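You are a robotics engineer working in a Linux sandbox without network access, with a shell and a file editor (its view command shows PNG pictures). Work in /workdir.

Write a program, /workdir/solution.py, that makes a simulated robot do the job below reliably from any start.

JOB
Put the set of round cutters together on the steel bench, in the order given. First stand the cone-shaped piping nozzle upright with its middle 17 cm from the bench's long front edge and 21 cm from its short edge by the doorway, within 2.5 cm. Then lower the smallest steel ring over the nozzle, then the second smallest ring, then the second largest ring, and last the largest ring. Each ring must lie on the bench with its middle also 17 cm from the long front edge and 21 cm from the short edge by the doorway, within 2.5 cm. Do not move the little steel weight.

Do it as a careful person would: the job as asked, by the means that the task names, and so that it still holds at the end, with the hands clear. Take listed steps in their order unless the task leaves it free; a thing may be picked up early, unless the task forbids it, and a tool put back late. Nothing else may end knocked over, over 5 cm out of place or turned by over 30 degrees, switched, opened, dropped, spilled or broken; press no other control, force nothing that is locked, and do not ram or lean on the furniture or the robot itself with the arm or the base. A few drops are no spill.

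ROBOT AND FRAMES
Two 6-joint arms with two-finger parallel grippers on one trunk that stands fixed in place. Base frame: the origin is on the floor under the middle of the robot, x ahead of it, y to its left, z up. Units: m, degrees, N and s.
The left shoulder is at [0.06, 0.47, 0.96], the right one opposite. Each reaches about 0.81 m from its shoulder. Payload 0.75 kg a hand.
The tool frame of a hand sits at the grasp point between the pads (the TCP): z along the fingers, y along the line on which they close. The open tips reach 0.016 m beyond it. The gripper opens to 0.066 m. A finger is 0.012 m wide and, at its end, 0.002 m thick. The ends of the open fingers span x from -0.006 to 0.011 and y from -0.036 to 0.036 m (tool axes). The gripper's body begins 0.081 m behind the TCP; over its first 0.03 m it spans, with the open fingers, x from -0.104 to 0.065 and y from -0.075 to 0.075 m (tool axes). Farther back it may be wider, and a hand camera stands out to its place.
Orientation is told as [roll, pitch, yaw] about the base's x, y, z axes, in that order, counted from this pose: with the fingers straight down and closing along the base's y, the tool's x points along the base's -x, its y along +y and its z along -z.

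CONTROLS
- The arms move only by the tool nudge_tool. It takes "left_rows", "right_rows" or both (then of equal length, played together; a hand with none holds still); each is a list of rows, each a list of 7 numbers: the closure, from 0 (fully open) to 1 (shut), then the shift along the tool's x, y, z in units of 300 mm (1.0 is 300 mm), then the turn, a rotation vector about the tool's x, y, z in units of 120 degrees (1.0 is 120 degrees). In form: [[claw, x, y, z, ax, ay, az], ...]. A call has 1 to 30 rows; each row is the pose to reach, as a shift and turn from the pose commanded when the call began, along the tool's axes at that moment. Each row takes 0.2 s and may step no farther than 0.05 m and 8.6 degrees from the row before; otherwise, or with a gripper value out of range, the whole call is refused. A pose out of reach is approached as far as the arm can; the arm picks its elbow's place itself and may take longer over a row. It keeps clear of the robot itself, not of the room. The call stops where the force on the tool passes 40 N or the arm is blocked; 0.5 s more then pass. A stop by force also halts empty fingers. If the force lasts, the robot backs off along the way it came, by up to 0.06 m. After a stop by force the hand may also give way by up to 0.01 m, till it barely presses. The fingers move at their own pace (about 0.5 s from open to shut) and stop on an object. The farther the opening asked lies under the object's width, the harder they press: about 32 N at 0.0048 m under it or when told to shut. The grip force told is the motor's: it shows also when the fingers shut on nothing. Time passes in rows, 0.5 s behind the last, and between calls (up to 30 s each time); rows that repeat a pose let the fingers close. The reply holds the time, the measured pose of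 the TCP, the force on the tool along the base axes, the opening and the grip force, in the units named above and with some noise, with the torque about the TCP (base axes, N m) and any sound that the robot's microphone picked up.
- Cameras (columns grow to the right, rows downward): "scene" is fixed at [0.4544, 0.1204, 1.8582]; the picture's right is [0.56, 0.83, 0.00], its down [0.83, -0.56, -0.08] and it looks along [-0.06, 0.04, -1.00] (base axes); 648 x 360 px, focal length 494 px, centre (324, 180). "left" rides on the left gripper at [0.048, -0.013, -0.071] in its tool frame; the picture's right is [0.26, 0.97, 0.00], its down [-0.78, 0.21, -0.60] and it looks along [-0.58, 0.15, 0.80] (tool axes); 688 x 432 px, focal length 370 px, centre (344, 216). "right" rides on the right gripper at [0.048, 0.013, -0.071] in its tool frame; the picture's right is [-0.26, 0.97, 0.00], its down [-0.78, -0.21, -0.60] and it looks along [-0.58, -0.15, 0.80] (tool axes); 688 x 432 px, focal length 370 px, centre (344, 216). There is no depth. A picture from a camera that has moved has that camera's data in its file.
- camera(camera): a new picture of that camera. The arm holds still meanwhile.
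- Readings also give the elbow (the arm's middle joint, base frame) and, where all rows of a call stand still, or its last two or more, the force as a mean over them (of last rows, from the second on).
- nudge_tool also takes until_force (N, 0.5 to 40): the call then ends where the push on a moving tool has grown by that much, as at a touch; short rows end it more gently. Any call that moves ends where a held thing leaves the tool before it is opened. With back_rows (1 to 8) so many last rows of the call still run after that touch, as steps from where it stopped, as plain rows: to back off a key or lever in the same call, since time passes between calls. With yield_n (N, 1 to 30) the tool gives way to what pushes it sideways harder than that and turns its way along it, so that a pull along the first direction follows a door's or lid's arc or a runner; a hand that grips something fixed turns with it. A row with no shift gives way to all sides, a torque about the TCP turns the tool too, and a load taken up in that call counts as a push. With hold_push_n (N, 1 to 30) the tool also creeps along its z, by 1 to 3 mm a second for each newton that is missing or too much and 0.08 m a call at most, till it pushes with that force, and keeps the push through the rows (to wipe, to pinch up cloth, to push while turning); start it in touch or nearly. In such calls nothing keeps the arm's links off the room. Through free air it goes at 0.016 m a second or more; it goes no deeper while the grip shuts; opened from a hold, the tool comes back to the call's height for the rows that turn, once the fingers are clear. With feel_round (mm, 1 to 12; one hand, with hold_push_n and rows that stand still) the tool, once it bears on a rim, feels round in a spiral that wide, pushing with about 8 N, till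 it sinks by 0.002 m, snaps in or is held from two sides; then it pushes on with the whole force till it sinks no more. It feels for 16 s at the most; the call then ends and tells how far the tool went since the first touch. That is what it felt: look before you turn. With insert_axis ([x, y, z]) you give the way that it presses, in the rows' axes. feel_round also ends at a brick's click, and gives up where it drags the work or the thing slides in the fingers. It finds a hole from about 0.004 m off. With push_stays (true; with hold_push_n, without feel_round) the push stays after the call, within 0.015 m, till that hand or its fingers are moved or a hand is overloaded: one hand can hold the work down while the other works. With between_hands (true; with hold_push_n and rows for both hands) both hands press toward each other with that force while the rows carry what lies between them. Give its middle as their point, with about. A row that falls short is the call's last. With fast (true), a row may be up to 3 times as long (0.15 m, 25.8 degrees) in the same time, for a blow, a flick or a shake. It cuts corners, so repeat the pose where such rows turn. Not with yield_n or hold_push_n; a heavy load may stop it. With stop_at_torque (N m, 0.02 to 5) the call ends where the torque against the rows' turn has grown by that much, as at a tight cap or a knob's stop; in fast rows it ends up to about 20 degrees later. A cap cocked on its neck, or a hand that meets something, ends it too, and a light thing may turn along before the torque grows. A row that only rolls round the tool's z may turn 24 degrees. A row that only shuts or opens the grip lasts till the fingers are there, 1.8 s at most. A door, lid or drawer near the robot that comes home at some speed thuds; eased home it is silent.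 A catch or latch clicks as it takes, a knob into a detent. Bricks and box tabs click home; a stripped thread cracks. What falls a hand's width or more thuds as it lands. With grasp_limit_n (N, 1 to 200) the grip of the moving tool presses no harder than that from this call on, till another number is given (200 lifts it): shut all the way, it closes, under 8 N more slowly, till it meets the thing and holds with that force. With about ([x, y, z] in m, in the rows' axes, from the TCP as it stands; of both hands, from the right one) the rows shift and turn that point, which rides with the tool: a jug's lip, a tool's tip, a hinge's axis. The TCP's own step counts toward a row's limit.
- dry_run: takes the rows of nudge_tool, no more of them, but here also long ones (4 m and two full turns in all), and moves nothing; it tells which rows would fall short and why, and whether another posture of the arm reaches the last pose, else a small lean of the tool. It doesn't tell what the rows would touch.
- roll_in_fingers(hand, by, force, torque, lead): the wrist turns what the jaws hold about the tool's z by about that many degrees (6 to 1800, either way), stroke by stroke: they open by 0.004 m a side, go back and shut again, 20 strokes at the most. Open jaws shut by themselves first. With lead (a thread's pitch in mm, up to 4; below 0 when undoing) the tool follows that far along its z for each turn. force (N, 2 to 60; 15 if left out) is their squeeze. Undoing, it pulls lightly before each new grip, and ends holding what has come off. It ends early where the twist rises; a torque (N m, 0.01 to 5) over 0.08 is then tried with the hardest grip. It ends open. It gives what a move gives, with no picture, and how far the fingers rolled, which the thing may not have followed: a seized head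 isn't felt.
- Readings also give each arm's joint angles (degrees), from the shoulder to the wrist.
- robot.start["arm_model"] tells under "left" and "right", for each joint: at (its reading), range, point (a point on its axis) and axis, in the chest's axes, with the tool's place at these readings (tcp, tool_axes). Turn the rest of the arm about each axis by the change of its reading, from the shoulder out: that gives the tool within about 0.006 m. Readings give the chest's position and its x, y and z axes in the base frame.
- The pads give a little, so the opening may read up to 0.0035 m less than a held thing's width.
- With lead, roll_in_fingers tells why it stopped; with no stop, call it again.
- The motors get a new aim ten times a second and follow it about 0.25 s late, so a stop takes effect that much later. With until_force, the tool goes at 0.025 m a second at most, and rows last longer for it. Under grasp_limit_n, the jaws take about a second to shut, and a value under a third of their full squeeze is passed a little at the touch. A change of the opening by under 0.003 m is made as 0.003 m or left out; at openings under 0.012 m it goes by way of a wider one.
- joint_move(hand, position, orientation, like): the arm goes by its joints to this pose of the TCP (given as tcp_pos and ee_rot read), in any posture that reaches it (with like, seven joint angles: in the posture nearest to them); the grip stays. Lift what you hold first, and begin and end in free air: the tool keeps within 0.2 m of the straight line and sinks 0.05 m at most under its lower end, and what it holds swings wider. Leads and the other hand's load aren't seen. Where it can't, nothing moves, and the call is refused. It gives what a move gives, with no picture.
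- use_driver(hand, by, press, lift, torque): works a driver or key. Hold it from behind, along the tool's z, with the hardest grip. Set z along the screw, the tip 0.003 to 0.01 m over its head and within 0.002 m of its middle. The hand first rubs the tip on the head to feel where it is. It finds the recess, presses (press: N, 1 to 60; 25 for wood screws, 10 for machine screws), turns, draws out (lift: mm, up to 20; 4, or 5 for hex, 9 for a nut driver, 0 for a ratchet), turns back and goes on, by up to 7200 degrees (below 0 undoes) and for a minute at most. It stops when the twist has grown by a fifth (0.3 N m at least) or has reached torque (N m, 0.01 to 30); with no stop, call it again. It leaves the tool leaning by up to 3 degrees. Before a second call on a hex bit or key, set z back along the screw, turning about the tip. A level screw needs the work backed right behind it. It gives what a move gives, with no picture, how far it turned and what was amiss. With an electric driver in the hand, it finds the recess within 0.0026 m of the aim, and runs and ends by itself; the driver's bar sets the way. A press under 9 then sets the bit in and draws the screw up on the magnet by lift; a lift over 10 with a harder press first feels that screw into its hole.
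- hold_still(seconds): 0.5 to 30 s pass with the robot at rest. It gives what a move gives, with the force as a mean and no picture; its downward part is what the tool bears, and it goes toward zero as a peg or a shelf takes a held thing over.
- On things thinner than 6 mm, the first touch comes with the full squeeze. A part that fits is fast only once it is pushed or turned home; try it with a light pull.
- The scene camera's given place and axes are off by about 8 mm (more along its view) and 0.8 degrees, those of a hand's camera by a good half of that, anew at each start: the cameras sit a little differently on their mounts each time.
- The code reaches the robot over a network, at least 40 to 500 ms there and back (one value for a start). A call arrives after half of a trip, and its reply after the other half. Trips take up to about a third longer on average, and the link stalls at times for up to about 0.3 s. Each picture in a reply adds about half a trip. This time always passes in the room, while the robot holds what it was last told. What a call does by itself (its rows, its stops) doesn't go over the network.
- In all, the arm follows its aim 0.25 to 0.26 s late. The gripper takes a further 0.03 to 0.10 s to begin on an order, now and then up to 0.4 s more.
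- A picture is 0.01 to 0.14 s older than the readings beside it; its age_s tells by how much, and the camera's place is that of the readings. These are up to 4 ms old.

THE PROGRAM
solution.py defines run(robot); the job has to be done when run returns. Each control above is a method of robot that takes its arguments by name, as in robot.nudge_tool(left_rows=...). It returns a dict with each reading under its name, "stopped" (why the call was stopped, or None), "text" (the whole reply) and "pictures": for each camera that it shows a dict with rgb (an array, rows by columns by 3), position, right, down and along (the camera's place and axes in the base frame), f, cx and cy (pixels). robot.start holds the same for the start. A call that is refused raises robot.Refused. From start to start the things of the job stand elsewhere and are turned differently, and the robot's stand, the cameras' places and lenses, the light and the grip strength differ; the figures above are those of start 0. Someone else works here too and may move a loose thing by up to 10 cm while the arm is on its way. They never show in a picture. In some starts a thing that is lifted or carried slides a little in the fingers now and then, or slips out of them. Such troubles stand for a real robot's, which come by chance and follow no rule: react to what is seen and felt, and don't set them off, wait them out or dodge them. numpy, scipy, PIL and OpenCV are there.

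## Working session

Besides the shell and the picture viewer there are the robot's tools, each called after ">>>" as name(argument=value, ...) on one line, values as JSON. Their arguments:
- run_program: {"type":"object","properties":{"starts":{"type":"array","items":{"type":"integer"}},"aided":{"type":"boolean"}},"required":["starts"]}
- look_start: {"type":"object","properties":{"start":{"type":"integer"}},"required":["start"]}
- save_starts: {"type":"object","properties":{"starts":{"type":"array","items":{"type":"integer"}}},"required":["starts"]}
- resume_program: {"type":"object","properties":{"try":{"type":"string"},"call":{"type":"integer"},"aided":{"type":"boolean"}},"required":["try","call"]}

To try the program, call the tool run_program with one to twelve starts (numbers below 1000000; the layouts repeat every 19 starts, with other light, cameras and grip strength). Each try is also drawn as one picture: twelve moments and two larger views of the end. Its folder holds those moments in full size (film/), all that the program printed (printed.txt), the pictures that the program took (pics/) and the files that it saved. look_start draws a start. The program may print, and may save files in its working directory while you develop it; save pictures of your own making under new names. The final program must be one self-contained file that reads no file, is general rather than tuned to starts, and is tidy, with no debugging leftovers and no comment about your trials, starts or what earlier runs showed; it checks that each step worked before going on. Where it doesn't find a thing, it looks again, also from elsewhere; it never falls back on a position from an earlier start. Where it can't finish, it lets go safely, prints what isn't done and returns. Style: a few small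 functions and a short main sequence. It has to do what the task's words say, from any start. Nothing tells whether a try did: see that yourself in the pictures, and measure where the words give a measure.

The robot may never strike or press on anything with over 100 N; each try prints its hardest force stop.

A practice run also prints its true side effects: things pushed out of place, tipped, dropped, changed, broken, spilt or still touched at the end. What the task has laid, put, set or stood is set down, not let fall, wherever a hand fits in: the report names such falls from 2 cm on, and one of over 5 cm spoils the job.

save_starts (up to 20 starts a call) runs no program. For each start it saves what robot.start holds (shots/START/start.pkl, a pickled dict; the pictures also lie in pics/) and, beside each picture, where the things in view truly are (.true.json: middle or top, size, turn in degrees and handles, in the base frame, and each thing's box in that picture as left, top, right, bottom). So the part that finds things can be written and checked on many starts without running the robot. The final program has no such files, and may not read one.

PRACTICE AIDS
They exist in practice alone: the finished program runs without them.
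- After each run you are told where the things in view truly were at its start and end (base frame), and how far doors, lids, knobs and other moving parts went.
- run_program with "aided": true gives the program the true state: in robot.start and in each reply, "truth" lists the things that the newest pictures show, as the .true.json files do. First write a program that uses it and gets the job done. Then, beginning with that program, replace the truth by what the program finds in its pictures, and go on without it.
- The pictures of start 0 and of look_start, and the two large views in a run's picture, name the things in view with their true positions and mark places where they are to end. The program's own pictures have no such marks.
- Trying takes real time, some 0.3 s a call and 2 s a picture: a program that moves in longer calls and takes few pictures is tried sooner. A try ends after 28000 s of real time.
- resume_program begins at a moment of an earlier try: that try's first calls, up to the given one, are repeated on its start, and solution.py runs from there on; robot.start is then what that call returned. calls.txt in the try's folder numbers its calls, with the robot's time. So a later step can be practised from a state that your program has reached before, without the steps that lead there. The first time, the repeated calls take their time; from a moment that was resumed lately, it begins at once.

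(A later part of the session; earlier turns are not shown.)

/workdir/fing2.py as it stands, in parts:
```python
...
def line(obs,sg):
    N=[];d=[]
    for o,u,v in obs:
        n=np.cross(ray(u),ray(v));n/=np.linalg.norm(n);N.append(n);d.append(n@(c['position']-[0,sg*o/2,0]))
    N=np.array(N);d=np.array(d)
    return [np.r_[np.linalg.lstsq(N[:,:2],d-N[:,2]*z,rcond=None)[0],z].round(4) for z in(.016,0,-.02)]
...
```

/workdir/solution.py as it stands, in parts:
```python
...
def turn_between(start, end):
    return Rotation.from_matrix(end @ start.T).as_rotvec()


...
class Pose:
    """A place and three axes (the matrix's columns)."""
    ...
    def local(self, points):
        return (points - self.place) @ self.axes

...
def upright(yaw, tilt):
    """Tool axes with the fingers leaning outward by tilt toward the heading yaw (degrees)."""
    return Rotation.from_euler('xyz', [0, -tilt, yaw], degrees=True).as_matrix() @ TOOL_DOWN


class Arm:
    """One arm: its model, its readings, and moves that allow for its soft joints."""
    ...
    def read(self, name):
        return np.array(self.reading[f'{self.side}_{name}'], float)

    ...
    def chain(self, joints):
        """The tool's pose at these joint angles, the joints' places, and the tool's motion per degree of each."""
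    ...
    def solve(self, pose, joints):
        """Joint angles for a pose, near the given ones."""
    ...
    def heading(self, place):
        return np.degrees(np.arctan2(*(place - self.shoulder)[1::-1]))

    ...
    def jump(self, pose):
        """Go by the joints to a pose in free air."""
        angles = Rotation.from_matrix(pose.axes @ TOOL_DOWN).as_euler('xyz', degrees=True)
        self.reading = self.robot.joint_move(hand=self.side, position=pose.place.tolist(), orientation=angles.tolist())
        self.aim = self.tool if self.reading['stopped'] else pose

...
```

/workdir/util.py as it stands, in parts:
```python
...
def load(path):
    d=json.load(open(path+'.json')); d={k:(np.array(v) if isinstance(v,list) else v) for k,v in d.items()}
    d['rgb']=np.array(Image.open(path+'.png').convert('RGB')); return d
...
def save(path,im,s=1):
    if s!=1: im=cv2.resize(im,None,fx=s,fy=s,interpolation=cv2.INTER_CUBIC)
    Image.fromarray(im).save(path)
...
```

```bash
cd /workdir; cut -c1-170 runs/010_start0/printed.txt; head -30 runs/010_start0/calls.txt | cut -c1-200; ls runs
```

```text
nozzle hover err [-0.7 -0.4  8.2] [-0.  -0.9 -0.1] F [13.8 -4.3  7. ] 
seen 0.5211965416969401 0.9204545454545454 [-3.1 -5.1  9.3 -2.7 -1.1 13.1]
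near err [ 1.1  2.6 -6. ] [-0.2  0.6 -0.1] F [22.1 -8.   2.3] 
near err [-0.5  1.1 -4.3] [-0.1  0.3 -0.2] F [23.6 -7.1  2.5] 
seen 0.5434269213016709 1.0 [-0.8  1.9 -2.2 -0.  -0.1 -1.3]
at err [ 1.  -0.1  1.8] [ 0.2 -0.4 -0.1] F [ 2.9 -0.8  7. ] 
at err [-1.  -0.5 -1.2] [0.  0.5 0.2] F [-6.8  1.7  2.3] 
opening 0.0131 32.1
shut err [-1.  -0.5 -1.5] [0.  0.6 0.2] F [ 0.7 -0.5  6.6] 
lift err [ 1.5 -2.2  1.1] [-0.  -0.1 -0. ] F [-1.   0.2 -8.1] 
lift err [ 1.  -1.9  1. ] [-0.1 -0.1 -0. ] F [21.2 -8.1  1. ] 
opening 0.0131 {'name': 'star piping nozzle', 'centre': [0.546, 0.293, 0.963], 'size': [0.024, 0.024, 0.042], 'yaw': -176.0, 'tilt': 1, 'foot_top_z': [0.942, 0.984]}
held 0.4512602637287817 0.7176470588235294 [-0.1  0.2  3.7 -2.4  0.2 -6.9]
down 0.01 err [-3.   0.6 -1.4] [0.1 0.4 0. ] F [ 2.9 -2.   6.9] 
down 0.004 err [ 0.2 -1.4 -0.7] [-0.  -0.2 -0.2] F [ 3.3 -1.2  6.9] 
down 0 err [-0.6 -1.1 -1.2] [-0.2  0.2  0.5] F [-2.9 -0.4  3.8] 
down -0.003 err [ 0.6 -0.5  1.5] [-0.  -0.2  0.5] F [11.  -6.  15.9] 
down -0.006 err [ 1.2 -0.2  4.4] [ 0.1 -0.5  0.5] F [ 7.4 -3.6 15.5] 
open err [ 0.4  1.  -6.7] [ 0.1 -0.1 -0.1] F [ 2.7 -1.8  6.5] 
{'name': 'star piping nozzle', 'centre': [0.548, 0.292, 0.921], 'size': [0.024, 0.024, 0.042], 'yaw': -176.0, 'tilt': 0, 'foot_top_z': [0.9, 0.942]} {1: array([ 0.0273715
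       -0.30962909]), -1: array([-0.07927962,  0.07957887,  0.        , -0.15708354, -0.1387143 ,
       -0.11170688])}
54 mm ring hover err [ 0.2 -0.8 -7.5] [-0.   0.2  0.3] F [-3.7  3.7  2.9] 
seen 0.7326474847686707 0.6785714285714286 [-5.2 -4.   3.5 -0.7  1.4 -0. ]
near err [ 0.1 -0.6  1.2] [-0.  -0.1  0.2] F [ 2.2 -2.7  7.4] 
near err [0.  0.3 0.6] [ 0.2 -0.1 -0.2] F [ 1.9 -3.6  6.6] 
seen 0.686842573432899 0.9107142857142857 [ 0.9  0.2 -0.2 -1.9 -0.3 -0. ]
at err [0.9 0.4 1.5] [-0.1  0.1  0.2] F [ 1.8 -2.6  7. ] 
at err [ 0.2  0.8 -0.8] [ 0.   0.1 -0.3] F [ 16.7 -15.4  -0.1] 
opening 0.0504 32.3
shut err [ 0.2  0.6 -0.9] [ 0.1 -0.  -0.6] F [ 17.  -14.6  -0.9] 
lift err [0.8 0.1 1. ] [ 0.1 -0.   0.2] F [ 1.7 -1.5 -8.9] 
lift err [ 1.1 -0.2  2.1] [ 0.1 -0.1  0.2] F [ 14.7 -14.7   0.9] 
opening 0.0504 {'name': 'pastry ring', 'centre': [0.432, 0.106, 0.958], 'size': [0.054, 0.051, 0.03], 'yaw': -43.0, 'tilt': 0, 'foot_top_z': [0.943, 0.974]}
held 0.6004080837250866 0.8214285714285714 [-0.1  0.8 -0.6 -0.8 -0.8  0.3]
down 0.01 err [-0.4 -2.3 -1.1] [-0.1  0.2 -0. ] F [ 2.2 -0.3  5.7] 
down 0.004 err [ 0.2  1.7 -0.1] [ 0.   0.2 -0.3] F [ 2.4 -2.   6.6] 
down 0 err [-0.7  1.3  0.1] [-0.2  0.1  0.1] F [ 1.6 -2.   6.1] 
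down -0.003 err [-0.1  1.1  1.9] [-0.1 -0.   0.1] F [ 4.8 -3.  10. ] 
down -0.006 err [0.8 1.4 4.7] [ 0.  -0.3  0.1] F [ 2.1 -0.7 10.5] 
open err [ 0.9  0.  -5.6] [0.  0.1 0.1] F [ 2.6 -1.4  6.3] 
{'name': 'pastry ring', 'centre': [0.431, 0.104, 0.915], 'size': [0.054, 0.051, 0.03], 'yaw': -43.0, 'tilt': 0, 'foot_top_z': [0.9, 0.93]} {1: array([ 0.10981602,  0.1907
       -0.03778148]), -1: array([-0.1146422 ,  0.1959817 , -0.19578463, -0.23015777,  0.2429083 ,
       -0.10890682])}
74 mm ring hover err [0.8 1.5 3.5] [-0.2 -0.7  0. ] F [ 15.7 -16.7   6.7] 
seen 0.7477456819287976 0.44642857142857145 [-5.3 -4.1  5.3 -0.2  1.6  0. ]
near err [-1.6  0.1 -2.8] [-0.3 -0.   0.1] F [ 3.9 -2.9  6.4] 
near err [ 0.1 -0.9 -3.3] [-0.1  0.1  0. ] F [-15.9  18.6  -5.7] 
seen 0.6113132586689058 0.49107142857142855 [ 0.7  1.4 -0.9 -1.  -0.1  0. ]
at err [-1.4  0.5 -3.6] [-0.2  0.5  0. ] F [ 17.4 -20.3   1.5] 
at err [ 0.8 -0.5  0.2] [-0.2 -0.2  0. ] F [-0.3  1.2 -9. ] 
opening 0.0018 32.1
shut err [ 1.4 -0.6  1.5] [ 0.1 -0.3 -0. ] F [ 0.1 -0.7 -2.5] 
lift err [-1.1 -2.1  0.3] [-0.1  0.1  0.1] F [-1.5  0.9 -9.6] 
lift err [-0.7  0.2  2.2] [-0.1 -0.1  0.1] F [-5.8  4.5 -0.2] 
opening 0.0018 {'name': 'pastry ring', 'centre': [0.398, 0.039, 0.956], 'size': [0.074, 0.07, 0.03], 'yaw': -50.0, 'tilt': 1, 'foot_top_z': [0.94, 0.972]}
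held 0.7574487554968772 0.38392857142857145 [ 2.5  2.7  0.  -1.3 -2.   0.4]
down 0.01 err [ 0.4  0.9 -1.8] [-0.1  0.4  0.4] F [ 2.4 -3.   7.3] 
down 0.004 err [ 1.2  1.1 -0.3] [0.  0.  0.2] F [ 13.7 -13.7   1.5] 
down 0 err [0.6 0.4 0.7] [0.1 0.  0.1] F [ 17.1 -18.2   2.1] 
down -0.003 err [0.3 0.4 3.5] [ 0.1 -0.1 -0. ] F [ 17.7 -17.6   2.9] 
down -0.006 err [0.5 0.5 5.7] [ 0.2 -0.9 -0.1] F [10.4 -9.9 18. ] 
open err [-0.8 -0.4 -6.3] [ 0.2 -0.2 -0.6] F [ 2.7 -2.5  7.4] 
{'name': 'pastry ring', 'centre': [0.396, 0.037, 0.915], 'size': [0.074, 0.07, 0.03], 'yaw': -51.0, 'tilt': 0, 'foot_top_z': [0.9, 0.93]} {1: array([-0.0474423 , -0.17931
        0.30509318]), -1: array([ 0.02171775,  0.20025666,  0.50947556, -0.05100945,  0.11234243,
        0.03094023])}
64 mm ring hover err [-3.3  1.1 16. ] [ 0.2 -1.1 -0.1] F [ 3.5 -5.   2.9] 
seen 0.6716900512891322 0.6607142857142857 [-2.1 -7.4  1.7 -0.5  1.2  0. ]
near err [ 0.4  0.2 -7.4] [ 0.3  0.6 -0.2] F [-8.5 10.6 -1.3] 
near err [-2.9  1.4 -3.9] [-0.   1.3  0. ] F [ 11.4 -12.2  -1. ] 
seen 0.574327917719812 0.8392857142857143 [-0.2  2.5 -1.  -1.4 -0.3 -0. ]
at err [ 0.9 -0.1 -0.3] [ 0.   0.2 -0. ] F [ 24.9 -27.2   3.8] 
at err [0.9 0.  1.4] [-0.1 -0.2  0. ] F [ 24.8 -26.8   3.4] 
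opening 0.0037 32.1
shut err [-0.1 -0.1  1.6] [-0.2 -0.3  0.1] F [ 0.9 -1.9 -0.9] 
lift err [ 2.  -0.4  5.2] [ 0.1 -1.  -0. ] F [-23.   23.6  -9.9] 
lift err [ -3.9  -0.3 -10.5] [-0.2  1.9 -0. ] F [-6.   5.5  0.8] 
opening 0.0035 {'name': 'pastry ring', 'centre': [0.491, 0.053, 0.945], 'size': [0.064, 0.061, 0.03], 'yaw': 39.0, 'tilt': 2, 'foot_top_z': [0.928, 0.961]}
held 0.5805144483769039 0.5178571428571429 [-1.2 -1.4 -1.1 -1.1 -1.4  0.3]
down 0.01 err [ 0.3 -0.6 -0.6] [-0.1 -0.4 -0.3] F [ 25.7 -26.4   3.7] 
down 0.004 err [-0.9 -1.3 -2.3] [0.1 0.  0.2] F [ 2.7 -1.1  4.1] 
down 0 err [ 1.3 -0.7  2.1] [ 0.1 -0.6 -0.2] F [-19.5  20.2  -5.3] 
down -0.003 err [ 2.3 -0.2  3.8] [ 0.1 -0.8 -0. ] F [ 15.7 -17.6  14.6] 
down -0.006 err [ 2.3 -0.1  6.8] [ 0.  -0.9  0.1] F [ 14.8 -18.3  17.3] 
open err [ 0.5 -0.8 -4.2] [-0.  -0.3  0.1] F [ 1.5 -1.5  5.6] 
{'name': 'pastry ring', 'centre': [0.501, 0.052, 0.915], 'size': [0.064, 0.061, 0.03], 'yaw': 37.0, 'tilt': 0, 'foot_top_z': [0.9, 0.93]} {1: array([ 0.00032075, -0.10515
        0.09968092]), -1: array([ 0.04549168,  0.38279313,  0.61250165, -0.12237279,  0.02394519,
        0.04420463])}
1 1.9 s joint_move
2 4.6 s joint_move
3 6.2 s nudge_tool
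4 9.9 s nudge_tool
5 10.0 s camera
6 11.7 s nudge_tool
7 12.7 s nudge_tool
8 12.8 s camera
9 14.4 s nudge_tool
10 15.4 s nudge_tool
11 17.1 s nudge_tool
12 17.1 s camera
13 18.8 s nudge_tool
14 19.8 s nudge_tool
15 19.9 s camera
16 21.9 s nudge_tool
17 22.9 s nudge_tool
18 24.0 s nudge_tool
19 25.0 s nudge_tool
20 26.0 s nudge_tool
21 27.6 s nudge_tool
22 29.4 s nudge_tool
23 31.0 s nudge_tool
24 33.8 s nudge_tool
25 33.9 s camera
26 35.6 s nudge_tool
27 36.6 s nudge_tool
28 36.7 s camera
29 38.3 s nudge_tool
30 39.4 s nudge_tool
002_start1
003_start0
004_start0
005_start0
005_start14
005_start5
006_start0
009_start13
009_start14
009_start2
009_start23
009_start42
009_start43
009_start44
009_start47
009_start49
009_start5
009_start52
009_start6
010_start0
```

View /workdir/runs/010_start0/film.png

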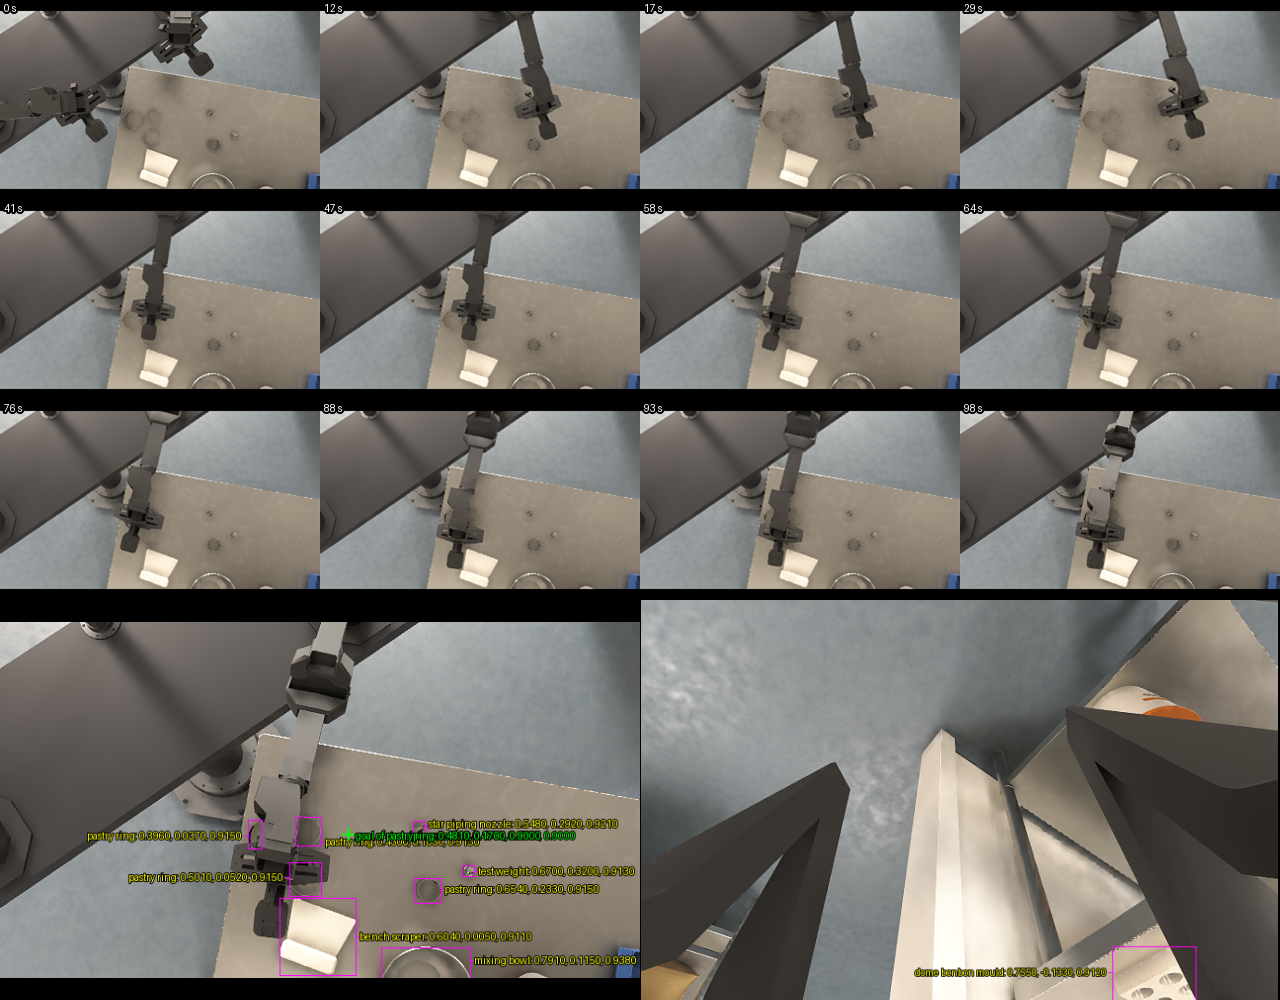

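```bash
cd /workdir; cat > exp/hyst.py <<'EOF'

DEBUG={}
import pickle
LOG=[]
def both(robot,arms,orders,tag):
    kw={}
    for s,A in arms.items():
        aims=[A.chain(o)[0] for o in orders[s]]
        kw[s+'_rows']=[[0.0,*(A.aim.local(a.place)/.3).tolist(),*(np.degrees(turn_between(A.aim.axes,a.axes)@A.aim.axes)/120).tolist()] for a in aims]
        A.aim=aims[-1]
    r=robot.nudge_tool(**kw)
    for s,A in arms.items():
        A.reading=r; LOG.append(dict(tag=tag,side=s,order=orders[s][-1],q=A.joints,F=A.read('wrist_force'),stopped=r['stopped'],n=len(orders[s])))
    if r['stopped']:
        print(tag,r['stopped'])
        for A in arms.values(): A.aim=A.tool
def run(robot):
    arms={s:Arm(robot,s) for s in('left','right')}
    for side,p,t in(('left',[.62,.3,1.03],25),('right',[.40,-.25,1.03],0)):
        A=arms[side]; p=np.array(p); A.jump(Pose(p,upright(A.heading(p),t)))
    q0={s:A.solve(A.aim,A.joints) for s,A in arms.items()}
    W=np.array([.4,1,.7,.4,.5,.4]); x=0
    def go(xs,tag): both(robot,arms,{s:[q0[s]+W*x for x in xs] for s in arms},tag)
    for d,n in((1,10),(-1,20),(1,20)):
        for i in range(n): x+=d*.22; go([x,x],'A')
    for tgt,n in((-1.5,1),(1.5,1),(-1.5,1),(1.5,1),(-1.5,6),(1.5,6),(-2,1),(2,1),(-2,6),(2,6),(-4,2),(4,3),(-4,3),(4,6),(-4,6),(4,16),(-4,16)):
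        go(list(np.linspace(x,tgt,n+1)[1:])+[tgt],'B%d'%n); x=tgt
        go([x,x,x],'rest')
    pickle.dump(LOG,open('data.pkl','wb'))
EOF
cat src/[a-c]_*.py exp/hyst.py > solution.py
```

```text
(no output)
```

>>> run_program(starts=[0,19])

```text
start 0: the program crashed; ended at 54 s after 53 calls; force stops 0; side effects: none; picture: runs/011_start0/film.png
truly, at the start (base frame, m): star piping nozzle middle [0.546, 0.296, 0.921], turned -176.0 degrees; main bench top [1.039, 0.403, 0.9], turned -45.0 degrees; pastry ring middle [0.654, 0.233, 0.915], turned 44.0 degrees; pastry ring middle [0.431, 0.106, 0.915], turned -43.0 degrees; pastry ring middle [0.494, 0.052, 0.915], turned 42.0 degrees; pastry ring middle [0.398, 0.033, 0.915], turned -45.0 degrees; bench scraper middle [0.604, 0.005, 0.911], turned -55.0 degrees; test weight middle [0.67, 0.32, 0.913], turned -45.0 degrees
truly, at the end (base frame, m): star piping nozzle middle [0.546, 0.296, 0.921], turned -176.0 degrees; main bench top [1.039, 0.403, 0.9], turned -45.0 degrees; pastry ring middle [0.654, 0.233, 0.915], turned 44.0 degrees; pastry ring middle [0.431, 0.106, 0.915], turned -43.0 degrees; pastry ring middle [0.494, 0.052, 0.915], turned 42.0 degrees; pastry ring middle [0.398, 0.033, 0.915], turned -45.0 degrees; test weight middle [0.67, 0.32, 0.913], turned -45.0 degrees; mixing bowl middle [0.791, 0.115, 0.938], turned -135.0 degrees; bench scraper middle [0.604, 0.005, 0.911], turned -55.0 degrees; chocolate jug middle [0.917, 0.273, 0.955], turned 36.0 degrees; dome bonbon mould middle [0.755, -0.133, 0.912], turned -135.0 degrees
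Traceback (most recent call last):
  File "solution.py", line 454, in run
    go(list(np.linspace(x,tgt,n+1)[1:])+[tgt],'B%d'%n); x=tgt
    ~~^^^^^^^^^^^^^^^^^^^^^^^^^^^^^^^^^^^^^^^^^^^^^^^^
  File "solution.py", line 450, in go
    def go(xs,tag): both(robot,arms,{s:[q0[s]+W*x for x in xs] for s in arms},tag)
                    ~~~~^^^^^^^^^^^^^^^^^^^^^^^^^^^^^^^^^^^^^^^^^^^^^^^^^^^^^^^^^^
  File "solution.py", line 438, in both
    r=robot.nudge_tool(**kw)
Refused: row 1 steps farther than a row can; nothing moved

start 19: the program crashed; ended at 68 s after 53 calls; force stops 0; side effects: none; picture: runs/011_start19/film.png
truly, at the start (base frame, m): star piping nozzle middle [0.546, 0.296, 0.921], turned -176.0 degrees; main bench top [1.039, 0.403, 0.9], turned -45.0 degrees; pastry ring middle [0.654, 0.233, 0.915], turned 44.0 degrees; pastry ring middle [0.431, 0.106, 0.915], turned -43.0 degrees; pastry ring middle [0.494, 0.052, 0.915], turned 42.0 degrees; pastry ring middle [0.398, 0.033, 0.915], turned -45.0 degrees; bench scraper middle [0.604, 0.005, 0.911], turned -55.0 degrees
truly, at the end (base frame, m): main bench top [1.039, 0.403, 0.9], turned -45.0 degrees; pastry ring middle [0.431, 0.106, 0.915], turned -43.0 degrees; pastry ring middle [0.494, 0.052, 0.915], turned 42.0 degrees; pastry ring middle [0.398, 0.033, 0.915], turned -45.0 degrees; mixing bowl middle [0.791, 0.115, 0.938], turned -135.0 degrees; bench scraper middle [0.604, 0.005, 0.911], turned -55.0 degrees; chocolate jug middle [0.917, 0.273, 0.955], turned 36.0 degrees; dome bonbon mould middle [0.755, -0.133, 0.912], turned -135.0 degrees
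Traceback (most recent call last):
  File "solution.py", line 454, in run
    go(list(np.linspace(x,tgt,n+1)[1:])+[tgt],'B%d'%n); x=tgt
    ~~^^^^^^^^^^^^^^^^^^^^^^^^^^^^^^^^^^^^^^^^^^^^^^^^
  File "solution.py", line 450, in go
    def go(xs,tag): both(robot,arms,{s:[q0[s]+W*x for x in xs] for s in arms},tag)
                    ~~~~^^^^^^^^^^^^^^^^^^^^^^^^^^^^^^^^^^^^^^^^^^^^^^^^^^^^^^^^^^
  File "solution.py", line 438, in both
    r=robot.nudge_tool(**kw)
Refused: row 1 steps farther than a row can; nothing moved
```

```bash
cd /workdir; sed -i 's/for tgt,n in(.*/XX/; s/((-1.5,1),(1.5,1),(-1.5,1),(1.5,1),(-1.5,6),(1.5,6),(-2,1),(2,1),(-2,6),(2,6),(-4,2),(4,3),(-4,3),(4,6),(-4,6),(4,16),(-4,16))/((-1.4,3),(1.4,2),(-1.4,2),(1.4,6),(-1.4,6),(2,2),(-2,2),(2,6),(-2,6),(4,3),(-4,4),(4,4),(-4,8),(4,8),(-4,20),(4,20))/' exp/hyst.py; sed -i "s/^    if r\['stopped'\]:/    pickle.dump(LOG,open('data.pkl','wb'))\n    if r['stopped']:/" exp/hyst.py; cat src/[a-c]_*.py exp/hyst.py > solution.py; tail -12 solution.py
```

```text
    arms={s:Arm(robot,s) for s in('left','right')}
    for side,p,t in(('left',[.62,.3,1.03],25),('right',[.40,-.25,1.03],0)):
        A=arms[side]; p=np.array(p); A.jump(Pose(p,upright(A.heading(p),t)))
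    q0={s:A.solve(A.aim,A.joints) for s,A in arms.items()}
    W=np.array([.4,1,.7,.4,.5,.4]); x=0
    def go(xs,tag): both(robot,arms,{s:[q0[s]+W*x for x in xs] for s in arms},tag)
    for d,n in((1,10),(-1,20),(1,20)):
        for i in range(n): x+=d*.22; go([x,x],'A')
    XX
        go(list(np.linspace(x,tgt,n+1)[1:])+[tgt],'B%d'%n); x=tgt
        go([x,x,x],'rest')
    pickle.dump(LOG,open('data.pkl','wb'))
```

>>> run_program(starts=[0,19])

```text
start 0: the program crashed; ended at 0 s after 0 calls; force stops 0; side effects: none; picture: runs/012_start0/film.png
truly, at the start (base frame, m): star piping nozzle middle [0.546, 0.296, 0.921], turned -176.0 degrees; main bench top [1.039, 0.403, 0.9], turned -45.0 degrees; pastry ring middle [0.654, 0.233, 0.915], turned 44.0 degrees; pastry ring middle [0.431, 0.106, 0.915], turned -43.0 degrees; pastry ring middle [0.494, 0.052, 0.915], turned 42.0 degrees; pastry ring middle [0.398, 0.033, 0.915], turned -45.0 degrees; bench scraper middle [0.604, 0.005, 0.911], turned -55.0 degrees; test weight middle [0.67, 0.32, 0.913], turned -45.0 degrees
truly, at the end (base frame, m): star piping nozzle middle [0.546, 0.296, 0.921], turned -176.0 degrees; main bench top [1.039, 0.403, 0.9], turned -45.0 degrees; pastry ring middle [0.654, 0.233, 0.915], turned 44.0 degrees; pastry ring middle [0.431, 0.106, 0.915], turned -43.0 degrees; pastry ring middle [0.494, 0.052, 0.915], turned 42.0 degrees; pastry ring middle [0.398, 0.033, 0.915], turned -45.0 degrees; bench scraper middle [0.604, 0.005, 0.911], turned -55.0 degrees; test weight middle [0.67, 0.32, 0.913], turned -45.0 degrees
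Traceback (most recent call last):
  File "solution.py", line 455
    go(list(np.linspace(x,tgt,n+1)[1:])+[tgt],'B%d'%n); x=tgt
IndentationError: unexpected indent

start 19: the program crashed; ended at 0 s after 0 calls; force stops 0; side effects: none; picture: runs/012_start19/film.png
truly, at the start (base frame, m): star piping nozzle middle [0.546, 0.296, 0.921], turned -176.0 degrees; main bench top [1.039, 0.403, 0.9], turned -45.0 degrees; pastry ring middle [0.654, 0.233, 0.915], turned 44.0 degrees; pastry ring middle [0.431, 0.106, 0.915], turned -43.0 degrees; pastry ring middle [0.494, 0.052, 0.915], turned 42.0 degrees; pastry ring middle [0.398, 0.033, 0.915], turned -45.0 degrees; bench scraper middle [0.604, 0.005, 0.911], turned -55.0 degrees
truly, at the end (base frame, m): star piping nozzle middle [0.546, 0.296, 0.921], turned -176.0 degrees; main bench top [1.039, 0.403, 0.9], turned -45.0 degrees; pastry ring middle [0.654, 0.233, 0.915], turned 44.0 degrees; pastry ring middle [0.431, 0.106, 0.915], turned -43.0 degrees; pastry ring middle [0.494, 0.052, 0.915], turned 42.0 degrees; pastry ring middle [0.398, 0.033, 0.915], turned -45.0 degrees; bench scraper middle [0.604, 0.005, 0.911], turned -55.0 degrees
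Traceback (most recent call last):
  File "solution.py", line 455
    go(list(np.linspace(x,tgt,n+1)[1:])+[tgt],'B%d'%n); x=tgt
IndentationError: unexpected indent
```

```bash
cd /workdir; sed -i 's/^    XX/    for tgt,n in ((-1.4,3),(1.4,2),(-1.4,2),(1.4,6),(-1.4,6),(2,2),(-2,2),(2,6),(-2,6),(4,3),(-4,4),(4,4),(-4,8),(4,8),(-4,20),(4,20)):/' exp/hyst.py; cat src/[a-c]_*.py exp/hyst.py > solution.py; python -m py_compile solution.py && echo ok; python -m pyflakes --version 2>&1 | head -1
```

```text
ok
python3.13: No module named pyflakes
```

>>> run_program(starts=[0,19])

```text
start 0: the program ran to its end; ended at 107 s after 84 calls; force stops 0; side effects: none; picture: runs/013_start0/film.png
truly, at the start (base frame, m): star piping nozzle middle [0.546, 0.296, 0.921], turned -176.0 degrees; main bench top [1.039, 0.403, 0.9], turned -45.0 degrees; pastry ring middle [0.654, 0.233, 0.915], turned 44.0 degrees; pastry ring middle [0.431, 0.106, 0.915], turned -43.0 degrees; pastry ring middle [0.494, 0.052, 0.915], turned 42.0 degrees; pastry ring middle [0.398, 0.033, 0.915], turned -45.0 degrees; bench scraper middle [0.604, 0.005, 0.911], turned -55.0 degrees; test weight middle [0.67, 0.32, 0.913], turned -45.0 degrees
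truly, at the end (base frame, m): star piping nozzle middle [0.546, 0.296, 0.921], turned -176.0 degrees; main bench top [1.039, 0.403, 0.9], turned -45.0 degrees; pastry ring middle [0.654, 0.233, 0.915], turned 44.0 degrees; pastry ring middle [0.431, 0.106, 0.915], turned -43.0 degrees; pastry ring middle [0.494, 0.052, 0.915], turned 42.0 degrees; pastry ring middle [0.398, 0.033, 0.915], turned -45.0 degrees; test weight middle [0.67, 0.32, 0.913], turned -45.0 degrees; mixing bowl middle [0.791, 0.115, 0.938], turned -135.0 degrees; bench scraper middle [0.604, 0.005, 0.911], turned -55.0 degrees; chocolate jug middle [0.917, 0.273, 0.955], turned 36.0 degrees

start 19: the program ran to its end; ended at 129 s after 84 calls; force stops 0; side effects: none; picture: runs/013_start19/film.png
truly, at the start (base frame, m): star piping nozzle middle [0.546, 0.296, 0.921], turned -176.0 degrees; main bench top [1.039, 0.403, 0.9], turned -45.0 degrees; pastry ring middle [0.654, 0.233, 0.915], turned 44.0 degrees; pastry ring middle [0.431, 0.106, 0.915], turned -43.0 degrees; pastry ring middle [0.494, 0.052, 0.915], turned 42.0 degrees; pastry ring middle [0.398, 0.033, 0.915], turned -45.0 degrees; bench scraper middle [0.604, 0.005, 0.911], turned -55.0 degrees
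truly, at the end (base frame, m): main bench top [1.039, 0.403, 0.9], turned -45.0 degrees; pastry ring middle [0.431, 0.106, 0.915], turned -43.0 degrees; pastry ring middle [0.494, 0.052, 0.915], turned 42.0 degrees; pastry ring middle [0.398, 0.033, 0.915], turned -45.0 degrees; mixing bowl middle [0.791, 0.115, 0.938], turned -135.0 degrees; bench scraper middle [0.604, 0.005, 0.911], turned -55.0 degrees; chocolate jug middle [0.917, 0.273, 0.955], turned 36.0 degrees; dome bonbon mould middle [0.755, -0.133, 0.912], turned -135.0 degrees
```

```bash
cd /workdir; cat > th.py <<'EOF'
import pickle,numpy as np,cv2
from util import save
np.set_printoptions(precision=2,suppress=True,linewidth=200)
rows=[]
for s in (0,19):
    L=pickle.load(open(f'runs/013_start{s}/data.pkl','rb'))
    for side in('left','right'):
        l=[d for d in L if d['side']==side]; O=np.array([d['order'] for d in l]); Q=np.array([d['q'] for d in l]); ims=[]
        for j in range(6):
            im=np.full((260,260,3),255,np.uint8); o0=O[:50,j].mean(); sc=45/[.4,1,.7,.4,.5,.4][j]
            for g in range(-3,4): cv2.line(im,(0,int(130+g*sc*.5)),(260,int(130+g*sc*.5)),(220,220,220))
            cv2.line(im,(0,260),(260,0),(200,200,200))
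            P=np.c_[130+(O[:50,j]-o0)*sc,130-(Q[:50,j]-o0)*sc].astype(np.int32)
            cv2.polylines(im,[P],False,(0,0,255))
            for p in P: cv2.circle(im,tuple(map(int,p)),2,(255,0,0),-1)
            ims.append(im)
        rows.append(np.hstack(ims))
        if s==0 or side=='left':
          print(s,side)
          for i in range(50,len(l),2): print(l[i]['tag'],(O[i,1]-O[i-1,1]).round(1),Q[i]-O[i],(Q[i+1]-Q[i])[:3])
save('pics/a.png',np.vstack(rows))
EOF
python th.py
```

```text
0 left
B3 -3.6 [ 0.31  2.88  0.99 -0.12  0.21  0.65] [ 0.   -0.07 -0.11]
B2 2.8 [ 0.04  0.11  0.49 -0.34 -0.48  0.09] [0.01 0.06 0.02]
B2 -2.8 [ 0.35  2.28  1.91 -0.03 -0.22  0.21] [-0.02 -0.09  0.01]
B6 2.8 [-0.14  0.33  0.31 -0.11  0.18 -0.24] [0.01 0.01 0.01]
B6 -2.8 [0.09 3.07 0.42 0.04 0.58 0.03] [-0.01 -0.05 -0.09]
B2 3.4 [-0.21  0.39 -0.41 -0.1   0.21 -0.12] [ 0.01  0.09 -0.1 ]
B2 -4.0 [ 0.15  3.24  0.32  0.09  0.52 -0.08] [-0.06 -0.06 -0.05]
B6 4.0 [-0.07  0.51 -0.01 -0.18 -0.01 -0.15] [-0.05 -0.03  0.15]
B6 -4.0 [0.04 2.94 0.77 0.33 0.27 0.  ] [ 0.   -0.01 -0.17]
B3 6.0 [-0.1   0.21  0.04  0.07  0.   -0.33] [ 0.01 -0.07  0.21]
B4 -8.0 [ 0.09  2.81  0.32  0.04  0.9  -0.01] [ 0.02 -0.12  0.03]
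B4 8.0 [ 0.21  0.71 -0.96 -0.37  0.29  0.22] [-0.01 -0.02  0.13]
B8 -8.0 [0.15 2.52 1.07 0.   0.24 0.08] [-0.03 -0.02 -0.24]
B8 8.0 [-0.04  0.25  0.58 -0.33 -0.38  0.14] [ 0.02  0.05 -0.03]
B20 -8.0 [ 0.2   3.28  0.19  0.14  0.46 -0.02] [ 0.01 -0.16 -0.18]
B20 8.0 [ 0.04  0.    0.31 -0.35 -0.26  0.12] [0.03 0.06 0.03]
0 right
B3 -3.6 [0.25 2.28 0.53 0.06 0.17 0.39] [-0.03 -0.04 -0.05]
B2 2.8 [-0.08  0.25 -0.43 -0.23 -0.1   0.11] [0.01 0.02 0.06]
B2 -2.8 [0.24 2.03 0.73 0.06 0.53 0.48] [ 0.02  0.03 -0.16]
B6 2.8 [-0.   -0.02  0.05 -0.21 -0.01  0.28] [ 0.03  0.16 -0.01]
B6 -2.8 [ 0.29  1.92  1.07 -0.04  0.09  0.23] [ 0.02  0.03 -0.16]
B2 3.4 [-0.06  0.01 -0.13 -0.25 -0.19 -0.18] [0.02 0.03 0.06]
B2 -4.0 [ 0.06  2.5   0.11 -0.08  0.48 -0.07] [-0.11 -0.17 -0.02]
B6 4.0 [-0.36  0.09 -0.14 -0.17  0.05 -0.48] [-0.    0.16 -0.  ]
B6 -4.0 [-0.    2.18  0.7   0.22  0.31 -0.06] [ 0.04  0.01 -0.13]
B3 6.0 [-0.15  0.07 -0.09 -0.21 -0.31 -0.4 ] [0.01 0.05 0.03]
B4 -8.0 [0.34 1.99 0.55 0.04 0.82 0.17] [-0.03 -0.09  0.  ]
B4 8.0 [-0.12 -0.13  0.17 -0.19 -0.27 -0.27] [0.02 0.04 0.05]
B8 -8.0 [ 0.05  2.28  0.52  0.16  0.36 -0.02] [ 0.    0.   -0.07]
B8 8.0 [-0.24  0.21 -0.32 -0.2   0.08 -0.38] [0.02 0.03 0.04]
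B20 -8.0 [0.24 2.16 0.74 0.02 0.27 0.39] [-0.05 -0.1  -0.06]
B20 8.0 [-0.16  0.   -0.16 -0.38 -0.07 -0.2 ] [0.02 0.02 0.05]
19 left
B3 -3.6 [0.24 3.21 0.23 0.1  0.54 0.34] [-0.02 -0.03 -0.15]
B2 2.8 [-0.    0.65 -0.48 -0.18  0.05 -0.09] [0.01 0.01 0.12]
B2 -2.8 [0.23 3.19 0.44 0.13 0.25 0.5 ] [-0.   -0.12 -0.14]
B6 2.8 [ 0.    0.33  0.42 -0.43 -0.53  0.09] [0.03 0.02 0.07]
B6 -2.8 [0.21 2.77 1.17 0.1  0.13 0.13] [-0.01 -0.08 -0.06]
B2 3.4 [-0.02  0.58 -0.46 -0.45 -0.03  0.08] [-0.02  0.01  0.19]
B2 -4.0 [-0.01  2.9   0.84  0.39  0.46 -0.15] [-0.02  0.09 -0.37]
B6 4.0 [-0.05  0.3   0.22 -0.3  -0.23 -0.09] [0.01 0.04 0.03]
B6 -4.0 [0.19 3.1  0.48 0.1  0.51 0.32] [-0.02  0.01 -0.29]
B3 6.0 [ 0.08  0.98 -1.14 -0.12  0.2   0.01] [ 0.    0.07 -0.  ]
B4 -8.0 [ 0.06  3.23 -0.15  0.54  0.77 -0.12] [-0.01  0.01 -0.24]
B4 8.0 [-0.17  0.37  0.14 -0.15 -0.46 -0.23] [0.04 0.04 0.02]
B8 -8.0 [ 0.25  3.23 -0.01 -0.15  0.51  0.23] [ 0.02 -0.1   0.06]
B8 8.0 [ 0.1   0.51 -0.33 -0.21 -0.05  0.35] [0.01 0.08 0.02]
B20 -8.0 [ 0.17  2.99  0.69  0.1   0.25 -0.11] [-0.02 -0.03 -0.15]
B20 8.0 [-0.08  0.34  0.18 -0.3  -0.17  0.01] [-0.    0.03  0.09]
```

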